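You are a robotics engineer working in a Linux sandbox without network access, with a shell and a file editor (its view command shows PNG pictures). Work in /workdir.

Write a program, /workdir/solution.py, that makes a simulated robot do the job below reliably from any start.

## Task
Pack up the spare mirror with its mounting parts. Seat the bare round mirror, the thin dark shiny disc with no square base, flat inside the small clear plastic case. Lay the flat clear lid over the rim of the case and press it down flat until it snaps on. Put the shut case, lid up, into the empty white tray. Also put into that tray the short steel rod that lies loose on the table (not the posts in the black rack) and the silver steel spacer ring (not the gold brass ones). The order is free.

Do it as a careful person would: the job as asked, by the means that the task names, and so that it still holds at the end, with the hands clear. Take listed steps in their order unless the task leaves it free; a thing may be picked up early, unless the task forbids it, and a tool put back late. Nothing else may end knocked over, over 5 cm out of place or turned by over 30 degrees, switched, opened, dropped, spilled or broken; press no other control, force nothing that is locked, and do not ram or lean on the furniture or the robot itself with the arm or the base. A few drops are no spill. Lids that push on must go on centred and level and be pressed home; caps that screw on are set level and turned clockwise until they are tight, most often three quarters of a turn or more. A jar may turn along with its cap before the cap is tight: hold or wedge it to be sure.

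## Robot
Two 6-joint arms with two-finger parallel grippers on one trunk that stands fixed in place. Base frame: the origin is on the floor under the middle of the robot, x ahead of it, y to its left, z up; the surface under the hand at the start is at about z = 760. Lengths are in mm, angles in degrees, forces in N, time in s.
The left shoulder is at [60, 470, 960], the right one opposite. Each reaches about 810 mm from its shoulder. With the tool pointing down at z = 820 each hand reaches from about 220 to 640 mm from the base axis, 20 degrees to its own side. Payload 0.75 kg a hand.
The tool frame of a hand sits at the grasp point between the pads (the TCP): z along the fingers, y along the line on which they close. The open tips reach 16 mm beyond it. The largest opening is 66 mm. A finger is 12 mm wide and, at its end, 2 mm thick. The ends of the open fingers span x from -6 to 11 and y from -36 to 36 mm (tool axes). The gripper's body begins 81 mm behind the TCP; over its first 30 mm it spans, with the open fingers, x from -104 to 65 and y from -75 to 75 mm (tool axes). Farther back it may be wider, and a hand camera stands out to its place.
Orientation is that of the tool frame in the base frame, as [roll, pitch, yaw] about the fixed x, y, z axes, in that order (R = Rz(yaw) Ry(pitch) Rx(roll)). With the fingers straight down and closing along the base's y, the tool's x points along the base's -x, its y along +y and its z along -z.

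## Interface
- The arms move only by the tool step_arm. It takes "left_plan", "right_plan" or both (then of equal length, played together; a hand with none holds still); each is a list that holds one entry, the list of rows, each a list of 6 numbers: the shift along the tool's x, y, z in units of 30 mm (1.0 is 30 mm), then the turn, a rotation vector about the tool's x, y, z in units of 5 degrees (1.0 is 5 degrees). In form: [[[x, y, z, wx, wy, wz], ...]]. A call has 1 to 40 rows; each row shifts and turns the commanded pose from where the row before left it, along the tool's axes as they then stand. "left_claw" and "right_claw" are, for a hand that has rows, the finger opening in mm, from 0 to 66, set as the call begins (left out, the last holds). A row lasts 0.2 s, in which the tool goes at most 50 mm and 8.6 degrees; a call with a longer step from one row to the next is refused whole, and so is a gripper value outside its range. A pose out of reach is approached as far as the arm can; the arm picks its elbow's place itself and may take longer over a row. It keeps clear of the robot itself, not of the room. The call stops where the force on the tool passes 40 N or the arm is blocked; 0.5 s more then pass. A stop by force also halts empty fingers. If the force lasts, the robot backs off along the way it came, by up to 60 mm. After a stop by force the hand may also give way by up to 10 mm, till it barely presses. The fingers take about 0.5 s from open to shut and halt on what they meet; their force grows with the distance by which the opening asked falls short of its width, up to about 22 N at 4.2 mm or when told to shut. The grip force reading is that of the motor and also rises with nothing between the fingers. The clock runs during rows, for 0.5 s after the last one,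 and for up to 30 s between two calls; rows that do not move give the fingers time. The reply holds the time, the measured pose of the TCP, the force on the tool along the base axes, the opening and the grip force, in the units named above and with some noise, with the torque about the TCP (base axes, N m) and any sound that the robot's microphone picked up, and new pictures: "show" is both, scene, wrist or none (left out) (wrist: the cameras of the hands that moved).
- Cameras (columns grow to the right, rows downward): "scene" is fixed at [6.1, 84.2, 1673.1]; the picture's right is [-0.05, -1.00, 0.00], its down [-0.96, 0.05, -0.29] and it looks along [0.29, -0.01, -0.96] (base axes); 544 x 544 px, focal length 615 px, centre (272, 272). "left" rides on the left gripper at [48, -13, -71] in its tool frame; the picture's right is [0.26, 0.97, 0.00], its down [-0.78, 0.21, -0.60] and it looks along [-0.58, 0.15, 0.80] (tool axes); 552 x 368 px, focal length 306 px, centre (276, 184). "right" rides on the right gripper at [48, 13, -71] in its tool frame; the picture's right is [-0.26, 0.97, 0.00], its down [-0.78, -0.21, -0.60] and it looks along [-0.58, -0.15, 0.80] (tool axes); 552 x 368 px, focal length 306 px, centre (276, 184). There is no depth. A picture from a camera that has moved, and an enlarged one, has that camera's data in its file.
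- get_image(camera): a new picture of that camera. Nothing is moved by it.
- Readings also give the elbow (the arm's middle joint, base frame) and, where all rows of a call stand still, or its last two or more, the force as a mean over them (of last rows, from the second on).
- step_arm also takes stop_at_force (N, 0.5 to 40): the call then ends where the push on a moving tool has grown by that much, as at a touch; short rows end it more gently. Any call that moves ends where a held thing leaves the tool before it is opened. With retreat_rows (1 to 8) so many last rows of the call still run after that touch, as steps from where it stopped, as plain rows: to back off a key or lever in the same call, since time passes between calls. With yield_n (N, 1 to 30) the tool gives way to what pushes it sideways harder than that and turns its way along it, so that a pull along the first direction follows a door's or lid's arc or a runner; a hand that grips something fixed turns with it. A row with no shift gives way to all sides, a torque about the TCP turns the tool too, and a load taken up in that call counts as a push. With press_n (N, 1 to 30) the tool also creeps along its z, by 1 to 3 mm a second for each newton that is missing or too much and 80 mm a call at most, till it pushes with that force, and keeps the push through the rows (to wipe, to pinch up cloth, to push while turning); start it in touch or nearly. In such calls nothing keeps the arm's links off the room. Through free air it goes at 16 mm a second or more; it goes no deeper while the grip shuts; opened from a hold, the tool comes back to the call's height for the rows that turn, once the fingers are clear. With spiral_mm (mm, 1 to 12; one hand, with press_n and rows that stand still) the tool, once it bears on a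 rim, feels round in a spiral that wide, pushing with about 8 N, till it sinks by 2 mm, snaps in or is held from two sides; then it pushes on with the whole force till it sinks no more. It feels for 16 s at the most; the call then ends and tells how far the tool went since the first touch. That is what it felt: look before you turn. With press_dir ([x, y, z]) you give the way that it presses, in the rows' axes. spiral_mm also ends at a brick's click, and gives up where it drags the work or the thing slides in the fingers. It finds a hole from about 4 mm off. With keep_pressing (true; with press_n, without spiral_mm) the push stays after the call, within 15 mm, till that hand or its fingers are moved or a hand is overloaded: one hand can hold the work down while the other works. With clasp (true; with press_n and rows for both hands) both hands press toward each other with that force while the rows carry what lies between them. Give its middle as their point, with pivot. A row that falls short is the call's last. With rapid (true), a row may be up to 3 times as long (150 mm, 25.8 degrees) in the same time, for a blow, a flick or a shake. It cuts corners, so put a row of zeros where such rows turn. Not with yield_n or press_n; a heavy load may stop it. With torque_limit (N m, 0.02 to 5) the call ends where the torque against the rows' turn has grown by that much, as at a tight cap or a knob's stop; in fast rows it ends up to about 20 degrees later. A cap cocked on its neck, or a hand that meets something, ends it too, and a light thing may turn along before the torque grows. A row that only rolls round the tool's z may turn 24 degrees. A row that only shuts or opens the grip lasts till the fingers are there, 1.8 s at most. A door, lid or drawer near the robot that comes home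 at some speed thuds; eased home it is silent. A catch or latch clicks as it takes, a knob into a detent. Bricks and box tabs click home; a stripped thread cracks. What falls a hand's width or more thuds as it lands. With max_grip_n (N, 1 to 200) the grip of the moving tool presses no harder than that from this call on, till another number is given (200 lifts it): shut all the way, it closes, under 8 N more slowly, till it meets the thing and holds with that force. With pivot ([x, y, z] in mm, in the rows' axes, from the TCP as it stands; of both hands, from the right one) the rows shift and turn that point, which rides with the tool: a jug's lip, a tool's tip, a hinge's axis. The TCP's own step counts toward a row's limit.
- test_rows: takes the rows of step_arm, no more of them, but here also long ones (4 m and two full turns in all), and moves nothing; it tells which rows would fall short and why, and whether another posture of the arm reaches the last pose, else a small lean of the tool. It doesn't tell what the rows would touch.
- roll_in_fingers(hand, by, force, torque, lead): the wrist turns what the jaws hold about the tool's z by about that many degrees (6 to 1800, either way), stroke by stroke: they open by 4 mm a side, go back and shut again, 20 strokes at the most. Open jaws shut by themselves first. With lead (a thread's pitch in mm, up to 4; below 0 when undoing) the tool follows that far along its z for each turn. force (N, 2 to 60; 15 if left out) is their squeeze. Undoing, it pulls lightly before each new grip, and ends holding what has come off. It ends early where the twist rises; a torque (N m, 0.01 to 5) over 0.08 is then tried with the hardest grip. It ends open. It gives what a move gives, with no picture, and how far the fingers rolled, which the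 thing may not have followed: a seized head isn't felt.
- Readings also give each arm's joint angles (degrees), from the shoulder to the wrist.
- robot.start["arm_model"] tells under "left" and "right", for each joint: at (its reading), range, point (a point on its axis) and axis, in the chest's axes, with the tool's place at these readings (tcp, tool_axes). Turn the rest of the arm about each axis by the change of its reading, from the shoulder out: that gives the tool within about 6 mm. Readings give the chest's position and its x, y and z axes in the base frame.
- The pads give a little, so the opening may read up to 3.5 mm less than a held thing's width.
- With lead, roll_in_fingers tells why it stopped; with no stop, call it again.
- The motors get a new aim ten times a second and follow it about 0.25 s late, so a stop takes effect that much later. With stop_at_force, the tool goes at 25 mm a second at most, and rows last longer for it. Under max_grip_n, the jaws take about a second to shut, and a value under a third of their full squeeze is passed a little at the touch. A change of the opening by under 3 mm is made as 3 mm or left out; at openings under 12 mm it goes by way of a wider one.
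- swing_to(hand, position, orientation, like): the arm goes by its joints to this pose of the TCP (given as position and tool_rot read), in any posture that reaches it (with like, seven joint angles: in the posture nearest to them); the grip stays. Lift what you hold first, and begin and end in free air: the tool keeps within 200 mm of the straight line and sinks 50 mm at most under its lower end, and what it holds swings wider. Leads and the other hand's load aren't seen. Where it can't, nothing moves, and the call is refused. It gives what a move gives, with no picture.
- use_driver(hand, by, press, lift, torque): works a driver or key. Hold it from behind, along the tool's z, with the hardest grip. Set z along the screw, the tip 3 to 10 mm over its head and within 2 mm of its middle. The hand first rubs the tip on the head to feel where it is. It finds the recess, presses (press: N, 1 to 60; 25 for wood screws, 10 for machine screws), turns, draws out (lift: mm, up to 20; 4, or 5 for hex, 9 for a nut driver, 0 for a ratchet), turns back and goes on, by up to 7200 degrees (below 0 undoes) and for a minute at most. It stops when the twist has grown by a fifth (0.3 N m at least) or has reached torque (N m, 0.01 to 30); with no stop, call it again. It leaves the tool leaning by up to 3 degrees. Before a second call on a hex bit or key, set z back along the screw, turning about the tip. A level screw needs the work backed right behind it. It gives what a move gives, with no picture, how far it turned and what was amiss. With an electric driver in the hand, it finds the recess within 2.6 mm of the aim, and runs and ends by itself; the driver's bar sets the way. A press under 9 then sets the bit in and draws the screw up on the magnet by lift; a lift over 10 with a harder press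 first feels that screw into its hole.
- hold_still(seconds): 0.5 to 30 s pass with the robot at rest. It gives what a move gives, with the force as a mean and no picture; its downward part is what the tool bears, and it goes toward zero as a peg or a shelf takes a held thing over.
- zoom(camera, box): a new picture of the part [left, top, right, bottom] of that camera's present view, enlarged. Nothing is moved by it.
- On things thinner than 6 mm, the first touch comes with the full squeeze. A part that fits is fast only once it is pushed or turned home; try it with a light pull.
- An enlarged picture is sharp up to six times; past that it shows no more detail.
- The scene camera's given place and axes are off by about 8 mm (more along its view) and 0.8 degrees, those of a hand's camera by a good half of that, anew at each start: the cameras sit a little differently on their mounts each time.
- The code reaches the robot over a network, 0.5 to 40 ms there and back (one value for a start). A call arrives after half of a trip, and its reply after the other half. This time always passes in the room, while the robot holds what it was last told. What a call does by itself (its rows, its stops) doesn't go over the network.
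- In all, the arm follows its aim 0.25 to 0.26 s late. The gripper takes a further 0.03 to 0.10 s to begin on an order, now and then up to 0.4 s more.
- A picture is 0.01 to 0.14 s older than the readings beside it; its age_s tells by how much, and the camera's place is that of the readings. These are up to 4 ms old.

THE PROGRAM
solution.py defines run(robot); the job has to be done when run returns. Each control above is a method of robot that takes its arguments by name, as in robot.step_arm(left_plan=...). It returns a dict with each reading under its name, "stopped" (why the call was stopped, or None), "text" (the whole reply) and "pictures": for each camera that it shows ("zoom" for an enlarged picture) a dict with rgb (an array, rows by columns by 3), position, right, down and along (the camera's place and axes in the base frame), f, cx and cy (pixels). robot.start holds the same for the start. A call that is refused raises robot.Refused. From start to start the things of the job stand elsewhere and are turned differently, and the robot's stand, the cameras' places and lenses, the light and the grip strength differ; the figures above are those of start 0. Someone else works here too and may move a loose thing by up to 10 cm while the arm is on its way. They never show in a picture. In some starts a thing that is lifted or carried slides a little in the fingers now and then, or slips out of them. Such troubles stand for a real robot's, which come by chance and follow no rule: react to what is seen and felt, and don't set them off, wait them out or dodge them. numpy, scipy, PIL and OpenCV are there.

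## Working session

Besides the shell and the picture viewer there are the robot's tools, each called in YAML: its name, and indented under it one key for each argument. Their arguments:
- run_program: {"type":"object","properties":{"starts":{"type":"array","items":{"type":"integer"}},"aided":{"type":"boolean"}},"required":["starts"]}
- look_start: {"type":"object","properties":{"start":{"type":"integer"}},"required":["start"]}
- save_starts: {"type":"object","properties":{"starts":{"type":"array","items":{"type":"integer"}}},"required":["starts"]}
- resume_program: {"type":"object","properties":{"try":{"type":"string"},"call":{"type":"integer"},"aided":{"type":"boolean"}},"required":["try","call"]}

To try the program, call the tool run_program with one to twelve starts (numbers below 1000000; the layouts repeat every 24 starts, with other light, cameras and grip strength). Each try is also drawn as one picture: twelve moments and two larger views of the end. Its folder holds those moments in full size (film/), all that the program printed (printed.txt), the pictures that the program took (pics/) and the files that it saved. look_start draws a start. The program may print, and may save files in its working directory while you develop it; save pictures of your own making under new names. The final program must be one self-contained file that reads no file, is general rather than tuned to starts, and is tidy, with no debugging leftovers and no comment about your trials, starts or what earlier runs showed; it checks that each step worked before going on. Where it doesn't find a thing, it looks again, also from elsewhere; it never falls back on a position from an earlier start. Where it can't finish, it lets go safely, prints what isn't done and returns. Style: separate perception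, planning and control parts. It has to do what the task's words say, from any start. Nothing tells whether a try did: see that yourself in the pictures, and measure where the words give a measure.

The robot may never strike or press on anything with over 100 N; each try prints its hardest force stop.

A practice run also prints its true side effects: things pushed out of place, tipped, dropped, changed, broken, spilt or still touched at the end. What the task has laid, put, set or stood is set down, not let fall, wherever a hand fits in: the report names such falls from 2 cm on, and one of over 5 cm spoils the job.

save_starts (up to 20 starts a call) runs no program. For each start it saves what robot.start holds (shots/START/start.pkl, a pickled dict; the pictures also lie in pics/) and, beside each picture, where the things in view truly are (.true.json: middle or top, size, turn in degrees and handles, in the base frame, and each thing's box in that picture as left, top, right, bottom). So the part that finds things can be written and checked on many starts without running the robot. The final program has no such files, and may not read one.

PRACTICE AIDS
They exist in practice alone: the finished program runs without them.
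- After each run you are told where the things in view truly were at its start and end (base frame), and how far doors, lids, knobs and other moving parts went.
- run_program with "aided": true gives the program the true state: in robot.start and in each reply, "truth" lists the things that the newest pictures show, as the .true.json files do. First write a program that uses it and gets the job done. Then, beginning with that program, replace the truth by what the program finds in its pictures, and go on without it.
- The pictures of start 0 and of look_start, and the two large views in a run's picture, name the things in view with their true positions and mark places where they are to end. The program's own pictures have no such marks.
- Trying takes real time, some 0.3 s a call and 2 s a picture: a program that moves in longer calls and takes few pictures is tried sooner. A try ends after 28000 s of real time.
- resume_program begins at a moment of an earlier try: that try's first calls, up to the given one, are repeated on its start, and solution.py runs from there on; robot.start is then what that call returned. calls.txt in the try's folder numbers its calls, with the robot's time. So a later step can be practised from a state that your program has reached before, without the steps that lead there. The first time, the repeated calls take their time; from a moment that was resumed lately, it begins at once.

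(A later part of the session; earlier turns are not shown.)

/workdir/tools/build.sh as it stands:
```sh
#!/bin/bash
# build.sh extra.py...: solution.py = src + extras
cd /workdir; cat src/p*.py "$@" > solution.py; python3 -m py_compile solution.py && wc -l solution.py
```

run_program:
  starts: [27,29,37,32]
  aided: true

```text
start 27: the program ran to its end; ended at 366 s after 196 calls; force stops 0; side effects: edge spacer tipped; picture: runs/028_start27/film.png
truly, at the start (base frame, mm): round mirror middle [258.0, -41.0, 763.0], turned 148.0 degrees; edge case top [386.0, -26.0, 764.0], turned -102.0 degrees; clear optics case middle [386.0, -26.0, 771.0], turned -102.0 degrees; drying tray top [327.0, 306.0, 761.0], turned 64.0 degrees; steel post middle [456.0, 186.0, 766.0], turned 174.0 degrees; drying tray middle [327.0, 306.0, 769.0], turned 64.0 degrees; steel spacer middle [349.0, 55.0, 765.0], turned 172.0 degrees; long optical post middle [510.0, -20.0, 803.0], turned -90.0 degrees; optics case lid middle [350.0, -140.0, 763.0], turned -90.0 degrees; short optical post middle [510.0, -60.0, 791.0], turned -90.0 degrees; post rack middle [510.0, -80.0, 773.0], turned -90.0 degrees; thumbscrew middle [508.0, 87.0, 775.0], turned -90.0 degrees; lid middle [535.0, 385.0, 943.0], turned -90.0 degrees; thumbscrew middle [532.0, 64.0, 775.0], turned -90.0 degrees; screw tray middle [520.0, 100.0, 771.0], turned -90.0 degrees; thumbscrew middle [508.0, 133.0, 775.0], turned -90.0 degrees
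truly, at the end (base frame, mm): round mirror middle [258.0, -41.0, 763.0], turned 148.0 degrees; edge case top [386.0, -26.0, 764.0], turned -102.0 degrees; clear optics case middle [386.0, -26.0, 771.0], turned -102.0 degrees; drying tray top [327.0, 306.0, 761.0], turned 65.0 degrees; steel post middle [338.0, 274.0, 770.0], turned 155.0 degrees; drying tray middle [327.0, 306.0, 769.0], turned 65.0 degrees; steel spacer middle [307.0, 246.0, 776.0], turned 149.0 degrees; waveplate lever middle [564.0, -429.0, 854.0], turned to -0.0 degrees (shut 0.0, open 46.0); deionised water bottle middle [535.0, 385.0, 854.0], turned -90.0 degrees; cured mirror middle [483.0, -400.0, 768.0], turned -98.0 degrees; hex key middle [485.0, -540.0, 762.0], turned -90.0 degrees; filter wheel middle [584.0, -618.0, 845.0], turned to 0.0 degrees (shut 0.0, open 270.0); lab beaker middle [535.0, 290.0, 807.0], turned -90.0 degrees; beam shutter middle [560.0, -692.0, 865.0], slid to 0.0 (shut 0.0, open 25.0); optics case lid middle [350.0, -140.0, 763.0], turned -90.0 degrees; lid middle [520.0, 210.0, 810.0], turned -90.0 degrees
truly, parts that move: upper mirror knob turns from 0 (shut) to 120 (open) degrees: 0 at the start, 0 to 0 on the way, 0 at the end; lower mirror knob turns from 0 (shut) to 120 (open) degrees: 0 at the start, 0 to 0 on the way, 0 at the end; waveplate lever turns from 0 (shut) to 46 (open) degrees: -0 at the start, -0 to -0 on the way, -0 at the end; filter wheel turns from 0 (shut) to 270 (open) degrees: 0 at the start, 0 to 0 on the way, 0 at the end; beam shutter slides from 0 (shut) to 25 (open) mm: 0 at the start, 0 to 0 on the way, 0 at the end
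#25 DROP spacer ring at 0.00 [307. 231.]
#26 dropped
#72 the spacer ring is nowhere to be seen
#90 DROP rod at 0.00 [385. 273.]
#91 dropped
#133 the spacer ring is nowhere to be seen
#194 the spacer ring is nowhere to be seen
#196 the spacer ring is not in the tray
calls 196 pics 83 cpu 35

start 29: the program ran to its end; ended at 478 s after 250 calls; force stops 0; side effects: edge spacer tipped; picture: runs/028_start29/film.png
truly, at the start (base frame, mm): round mirror middle [317.0, -63.0, 763.0], turned 11.0 degrees; edge case top [404.0, -46.0, 764.0], turned 67.0 degrees; clear optics case middle [404.0, -46.0, 771.0], turned 67.0 degrees; drying tray top [362.0, 221.0, 761.0], turned 158.0 degrees; steel post middle [352.0, 60.0, 766.0], turned -100.0 degrees; drying tray middle [362.0, 221.0, 769.0], turned 158.0 degrees; steel spacer middle [280.0, 62.0, 765.0], turned 27.0 degrees; optics case lid middle [350.0, -140.0, 763.0], turned -90.0 degrees; long optical post middle [510.0, -20.0, 803.0], turned -90.0 degrees; short optical post middle [510.0, -60.0, 791.0], turned -90.0 degrees; lid middle [520.0, 210.0, 810.0], turned -90.0 degrees; post rack middle [510.0, -80.0, 773.0], turned -90.0 degrees; crystal jar middle [520.0, 210.0, 786.0], turned -90.0 degrees; lower mirror knob middle [541.0, -208.0, 828.0], turned to 0.0 degrees (shut 0.0, open 120.0); lab beaker middle [535.0, 290.0, 807.0], turned -90.0 degrees; thumbscrew middle [508.0, 133.0, 775.0], turned -90.0 degrees
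truly, at the end (base frame, mm): round mirror middle [317.0, -63.0, 763.0], turned 11.0 degrees; edge case top [404.0, -46.0, 764.0], turned 67.0 degrees; clear optics case middle [404.0, -46.0, 771.0], turned 67.0 degrees; drying tray top [374.0, 213.0, 761.0], turned 158.0 degrees; steel post middle [356.0, 245.0, 770.0], turned 69.0 degrees; drying tray middle [374.0, 213.0, 769.0], turned 158.0 degrees; steel spacer middle [314.0, 211.0, 777.0], turned 130.0 degrees; waveplate lever middle [564.0, -428.0, 854.0], turned to -0.0 degrees (shut 0.0, open 46.0); cured mirror middle [483.0, -400.0, 768.0], turned -98.0 degrees; deionised water bottle middle [535.0, 385.0, 854.0], turned -90.0 degrees; hex key middle [485.0, -540.0, 762.0], turned -90.0 degrees; upper mirror knob middle [517.0, -232.0, 862.0], turned to 0.0 degrees (shut 0.0, open 120.0); filter wheel middle [584.0, -618.0, 845.0], turned to 0.0 degrees (shut 0.0, open 270.0); lab beaker middle [535.0, 290.0, 807.0], turned -90.0 degrees; lower mirror knob middle [541.0, -208.0, 828.0], turned to 0.0 degrees (shut 0.0, open 120.0); optics case lid middle [350.0, -140.0, 763.0], turned -90.0 degrees
truly, parts that move: lower mirror knob turns from 0 (shut) to 120 (open) degrees: 0 at the start, 0 to 0 on the way, 0 at the end; waveplate lever turns from 0 (shut) to 46 (open) degrees: -0 at the start, -0 to -0 on the way, -0 at the end; upper mirror knob turns from 0 (shut) to 120 (open) degrees: 0 at the start, 0 to 0 on the way, 0 at the end; filter wheel turns from 0 (shut) to 270 (open) degrees: 0 at the start, 0 to 0 on the way, 0 at the end
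#24 DROP spacer ring at 0.00 [320. 179.]
#25 dropped
#69 the spacer ring is nowhere to be seen
#85 DROP rod at 0.00 [333. 161.]
#86 dropped
#130 the spacer ring is nowhere to be seen
#130 no arm can move the rod
#250 the job is done
calls 250 pics 102 cpu 48

start 37: the program ran to its end; ended at 182 s after 119 calls; force stops 0; side effects: edge spacer tipped; picture: runs/028_start37/film.png
truly, at the start (base frame, mm): round mirror middle [323.0, 98.0, 763.0], turned 17.0 degrees; edge case top [393.0, 24.0, 764.0], turned 106.0 degrees; clear optics case middle [393.0, 24.0, 771.0], turned 106.0 degrees; drying tray top [309.0, 324.0, 761.0], turned 70.0 degrees; steel post middle [369.0, 180.0, 766.0], turned -7.0 degrees; drying tray middle [309.0, 324.0, 769.0], turned 70.0 degrees; steel spacer middle [242.0, 137.0, 765.0], turned 173.0 degrees; optics case lid middle [350.0, -90.0, 763.0], turned -90.0 degrees; long optical post middle [510.0, 30.0, 803.0], turned -90.0 degrees; lid middle [535.0, 435.0, 943.0], turned -90.0 degrees; short optical post middle [510.0, -10.0, 791.0], turned -90.0 degrees; post rack middle [510.0, -30.0, 773.0], turned -90.0 degrees; thumbscrew middle [508.0, 137.0, 775.0], turned -90.0 degrees; upper mirror knob middle [517.0, -182.0, 862.0], turned to 0.0 degrees (shut 0.0, open 120.0); thumbscrew middle [532.0, 114.0, 775.0], turned -90.0 degrees; lower mirror knob middle [541.0, -158.0, 828.0], turned to 0.0 degrees (shut 0.0, open 120.0)
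truly, at the end (base frame, mm): round mirror middle [323.0, 98.0, 763.0], turned 17.0 degrees; edge case top [393.0, 24.0, 764.0], turned 106.0 degrees; clear optics case middle [393.0, 24.0, 771.0], turned 106.0 degrees; drying tray top [311.0, 327.0, 761.0], turned 70.0 degrees; steel post middle [292.0, 310.0, 770.0], turned 160.0 degrees; drying tray middle [311.0, 327.0, 769.0], turned 70.0 degrees; steel spacer middle [323.0, 288.0, 769.0], turned 75.0 degrees; lid middle [535.0, 435.0, 943.0], turned -90.0 degrees; deionised water bottle middle [535.0, 435.0, 854.0], turned -90.0 degrees; hex key middle [485.0, -490.0, 762.0], turned -90.0 degrees; waveplate lever middle [564.0, -378.0, 854.0], turned to -0.0 degrees (shut 0.0, open 46.0); lab beaker middle [535.0, 340.0, 807.0], turned -90.0 degrees; filter wheel middle [584.0, -568.0, 845.0], turned to 0.0 degrees (shut 0.0, open 270.0); beam shutter middle [560.0, -642.0, 865.0], slid to 0.0 (shut 0.0, open 25.0); lid middle [520.0, 260.0, 810.0], turned -90.0 degrees; upper mirror knob middle [517.0, -182.0, 862.0], turned to 0.0 degrees (shut 0.0, open 120.0)
truly, parts that move: upper mirror knob turns from 0 (shut) to 120 (open) degrees: 0 at the start, 0 to 0 on the way, 0 at the end; lower mirror knob turns from 0 (shut) to 120 (open) degrees: 0 at the start, 0 to 0 on the way, 0 at the end; waveplate lever turns from 0 (shut) to 46 (open) degrees: -0 at the start, -0 to -0 on the way, -0 at the end; filter wheel turns from 0 (shut) to 270 (open) degrees: 0 at the start, 0 to 0 on the way, 0 at the end; beam shutter slides from 0 (shut) to 25 (open) mm: 0 at the start, 0 to 0 on the way, 0 at the end
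#23 DROP spacer ring at 0.00 [273. 259.]
#24 dropped
#72 DROP rod at 0.00 [271. 254.]
#73 dropped
#119 the job is done
calls 119 pics 54 cpu 18

start 32: the program ran to its end; ended at 324 s after 197 calls; force stops 0; side effects: edge spacer tipped; picture: runs/028_start32/film.png
truly, at the start (base frame, mm): round mirror middle [264.0, -108.0, 763.0], turned 165.0 degrees; edge case top [345.0, 37.0, 764.0], turned 119.0 degrees; clear optics case middle [345.0, 37.0, 771.0], turned 119.0 degrees; drying tray top [331.0, 218.0, 761.0], turned 0.0 degrees; steel post middle [432.0, 52.0, 766.0], turned -62.0 degrees; drying tray middle [331.0, 218.0, 769.0], turned 0.0 degrees; steel spacer middle [239.0, 52.0, 765.0], turned 60.0 degrees; optics case lid middle [350.0, -140.0, 763.0], turned -90.0 degrees; long optical post middle [510.0, -20.0, 803.0], turned -90.0 degrees; short optical post middle [510.0, -60.0, 791.0], turned -90.0 degrees; post rack middle [510.0, -80.0, 773.0], turned -90.0 degrees; lid middle [535.0, 385.0, 943.0], turned -90.0 degrees; upper mirror knob middle [517.0, -232.0, 862.0], turned to 0.0 degrees (shut 0.0, open 120.0); lower mirror knob middle [541.0, -208.0, 828.0], turned to 0.0 degrees (shut 0.0, open 120.0); lid middle [520.0, 210.0, 810.0], turned -90.0 degrees; thumbscrew middle [508.0, 87.0, 775.0], turned -90.0 degrees
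truly, at the end (base frame, mm): round mirror middle [264.0, -108.0, 763.0], turned 165.0 degrees; edge case top [345.0, 36.0, 764.0], turned 119.0 degrees; clear optics case middle [345.0, 36.0, 771.0], turned 119.0 degrees; drying tray top [331.0, 237.0, 761.0], turned 0.0 degrees; steel post middle [308.0, 265.0, 770.0], turned -90.0 degrees; drying tray middle [331.0, 237.0, 769.0], turned 0.0 degrees; steel spacer middle [325.0, 173.0, 773.0], turned 61.0 degrees; deionised water bottle middle [535.0, 385.0, 854.0], turned -90.0 degrees; waveplate lever middle [564.0, -428.0, 854.0], turned to -0.0 degrees (shut 0.0, open 46.0); hex key middle [485.0, -540.0, 762.0], turned -90.0 degrees; cured mirror middle [483.0, -400.0, 768.0], turned -98.0 degrees; upper mirror knob middle [517.0, -232.0, 862.0], turned to 0.0 degrees (shut 0.0, open 120.0); filter wheel middle [584.0, -618.0, 845.0], turned to 0.0 degrees (shut 0.0, open 270.0); lab beaker middle [535.0, 290.0, 807.0], turned -90.0 degrees; beam shutter middle [560.0, -692.0, 865.0], slid to 0.0 (shut 0.0, open 25.0); lid middle [520.0, 210.0, 810.0], turned -90.0 degrees
truly, parts that move: upper mirror knob turns from 0 (shut) to 120 (open) degrees: 0 at the start, 0 to 0 on the way, 0 at the end; lower mirror knob turns from 0 (shut) to 120 (open) degrees: 0 at the start, 0 to 0 on the way, 0 at the end; waveplate lever turns from 0 (shut) to 46 (open) degrees: -0 at the start, -0 to -0 on the way, -0 at the end; filter wheel turns from 0 (shut) to 270 (open) degrees: 0 at the start, 0 to 0 on the way, 0 at the end; beam shutter slides from 0 (shut) to 25 (open) mm: 0 at the start, 0 to 0 on the way, 0 at the end
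#19 the spacer ring is not where it was
#43 DROP spacer ring at 0.00 [338. 178.]
#44 dropped
#82 DROP rod at 0.00 [342. 171.]
#83 dropped
#130 the spacer ring is nowhere to be seen
#195 the spacer ring is nowhere to be seen
#197 the spacer ring is not in the tray
calls 197 pics 95 cpu 36
```

View /workdir/runs/028_start29/film.png

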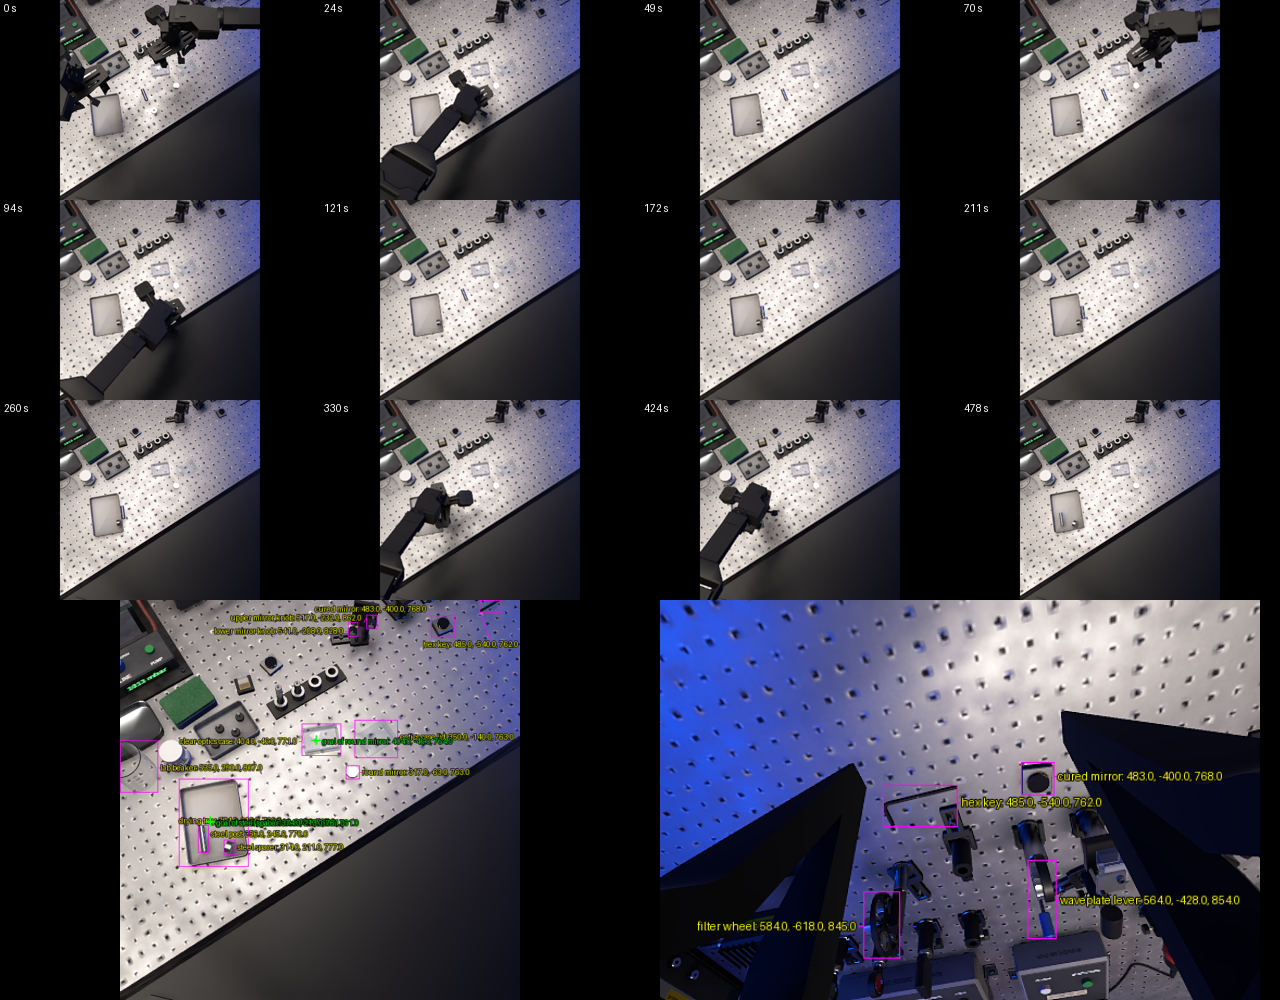

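```bash
cd /workdir && grep -v "^#[0-9]*   held" runs/028_start29/trace.txt | sed -n '1,200p' | cut -c1-190 | grep -E "PLAN|!!|rod|spacer|lowered|grip" | tail -70; cat tools/slips.py
```

```text
#98   spot spacer ring: NO
#100   spot rod: NO
#100   spot spacer ring: NO
#104   spot rod: NO
#104   spot spacer ring: NO
#106   spot rod: NO
#106   spot spacer ring: NO
#108   spot rod: NO
#108   spot spacer ring: NO
#112   spot rod: NO
#112   spot spacer ring: NO
#114   spot rod: NO
#114   spot spacer ring: NO
#116   spot rod: NO
#116   spot spacer ring: NO
#118   spot rod: NO
#118   spot spacer ring: NO
#120   spot rod: (302.0,198.6,763.9 y134.6 t0.0) s1.00
#120   spot spacer ring: NO
#122   spot spacer ring: NO
#124   spot spacer ring: NO
#128   spot spacer ring: NO
#130   spot spacer ring: NO
#130 !! the spacer ring is nowhere to be seen
#130 !! no arm can move the rod
#139   spot rod: NO
#139   spot spacer ring: NO
#141   spot rod: NO
#141   spot spacer ring: NO
#143   spot rod: NO
#143   spot spacer ring: NO
#147   spot rod: NO
#147   spot spacer ring: NO
#149   spot rod: NO
#149   spot spacer ring: NO
#151   spot rod: NO
#151   spot spacer ring: NO
#155   spot rod: NO
#155   spot spacer ring: NO
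#157   spot rod: NO
#157   spot spacer ring: (304.5,193.6,764.0 y-0.0 t0.0) s0.86
#159   spot rod: NO
#161   spot rod: NO
#163   spot rod: NO
#165   spot rod: (333.3,161.6,760.0 y156.2 t0.0) s0.98
#165 PLAN rod -> tray left cost 32.5
#167   l sees rod: (333.3,161.6,760.0 y156.8 t0.0) moved 0.0 s1.00 v0.52 hand (334.8,160.6,805.5 y-114.0 t0.3) 
#169   l sees rod: (333.3,161.5,760.0 y156.5 t0.0) moved 0.1 s0.99 v0.51 hand (329.9,160.1,777.4 y-112.8 t0.2) 
#174   lowered 4>4.9/5N 2>1.8/6N 2>0.9/3N 0>1.0/-9N 0>-0.8/3N off [ 1.3 -0.7 -0.8 -0.4 -0.1 -0. ]
#175   grip w49.0
#188   lowered 4>4.0/4N 2>2.7/3N 2>1.5/5N 0>0.4/5N off [ 0.1 -0.4  0.4 -0.2 -0.1  0.2]
#191   l sees rod: (346.8,248.3,764.0 y-21.6 t0.0) moved 2.0 s1.00 v1.00 hand (345.6,247.8,807.5 y67.8 t0.3) 
#191 PLAN spacer ring -> tray left cost 32.7
#194   l sees spacer ring: NO hand (305.6,192.9,807.4 y-105.0 t16.1) 
#196   l sees spacer ring: (304.1,188.7,764.0 y-0.0 t0.0) moved 4.9 s0.65 v1.00 hand (314.0,225.5,827.6 y-105.0 t16.1) 
#198   l sees spacer ring: (305.0,186.6,764.0 y-0.0 t0.0) moved 2.3 s0.59 v1.00 hand (303.4,190.4,779.0 y-104.8 t15.7) 
#201   lowered 4>8.9/17N 4>8.8/23N off [ 2.4 -3.2  8.8 -0.7 -0.5  0.2]
#202   grip w23.6
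#218   lowered 4>4.5/6N 2>1.0/3N 0>0.9/7N 0>0.7/12N 0>-0.2/11N off [ 0.3  0.6 -0.2  0.  -0.  -0.4]
#221   l sees spacer ring: NO hand (319.2,212.6,807.9 y36.2 t16.1) 
#223   l sees spacer ring: (314.4,213.4,764.0 y-142.7 t0.0) moved 1.7 s0.60 v0.79 hand (292.5,193.0,827.1 y36.7 t16.2) 
#232   spot rod: (351.9,241.9,764.0 y-21.5 t0.0) s0.87
#232   spot spacer ring: NO
#234   spot spacer ring: NO
#238   spot spacer ring: NO
#240   spot spacer ring: NO
#242   spot spacer ring: NO
#246   spot spacer ring: NO
#248   spot spacer ring: (316.4,210.1,764.0 y-142.4 t0.0) s0.81
#250 !! the job is done
"""slips.py RUNPREFIX: where held things were when they left the hand, and the scene after it"""
exec(open('/workdir/tools/env.py').read())
import os,re
ims=[]
for d in sorted(glob.glob(f'/workdir/runs/{sys.argv[1]}*')):
    tr=open(d+'/trace.txt').read()
    ms=list(re.finditer(r'#(\d+) !! (the (\w+) arm was stopped.*left the tool|the (\w+) hand does not hold)',tr))
    if not ms: continue
    L=load_run(os.path.basename(d))
    calls=[i for i,(n,k,r) in enumerate(L['log']) if n=='get_image']
    v=photograph(Replay(L,calls[0]),PLACES);board=Board([v],BOARD)
    for m in ms:
        n=int(m[1]); side=m[3] or m[4]; r=L['log'][n-1][2]
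        name=re.findall(r'PLAN (.*?) ->',tr[:m.start()])[-1]
        mv=[e for e in L['moves'] if e['call']<n and e['side']==side][-1]
        r0=L['log'][mv['call']-1][2]; at=mv['end'][:3,3]+np.subtract(r[side+'_position'],r0[side+'_position'])
        c=[i for i in calls if i>=n][0]; v=photograph(Replay(L,c),PLACES,board.scene_pose)
        e=[e for e in L['spots'] if e['call']>c and e['kind']==name][0]
        print(os.path.basename(d),name,'from',mv['end'][:3,3].round(),'hand stopped at',at.round(),'found',e['ok'] and e['thing'][:3,3].round(), 'heard',r.get('heard'))
        im=crop(v,apply(lying(TRAY,at[:2],0).pose,box_wire(230,230,0,1,300)),size=380,pad=1,gamma=False)
        cv2.putText(im,f"{os.path.basename(d)[9:]} {name}",(5,18),0,0.6,(0,255,255),2);ims.append(im)
if ims: mont(ims,4,'/workdir/v/a.png')
```

```bash
cd /workdir && tools/build.sh exp/dev.py
```

```text
2046 solution.py
```

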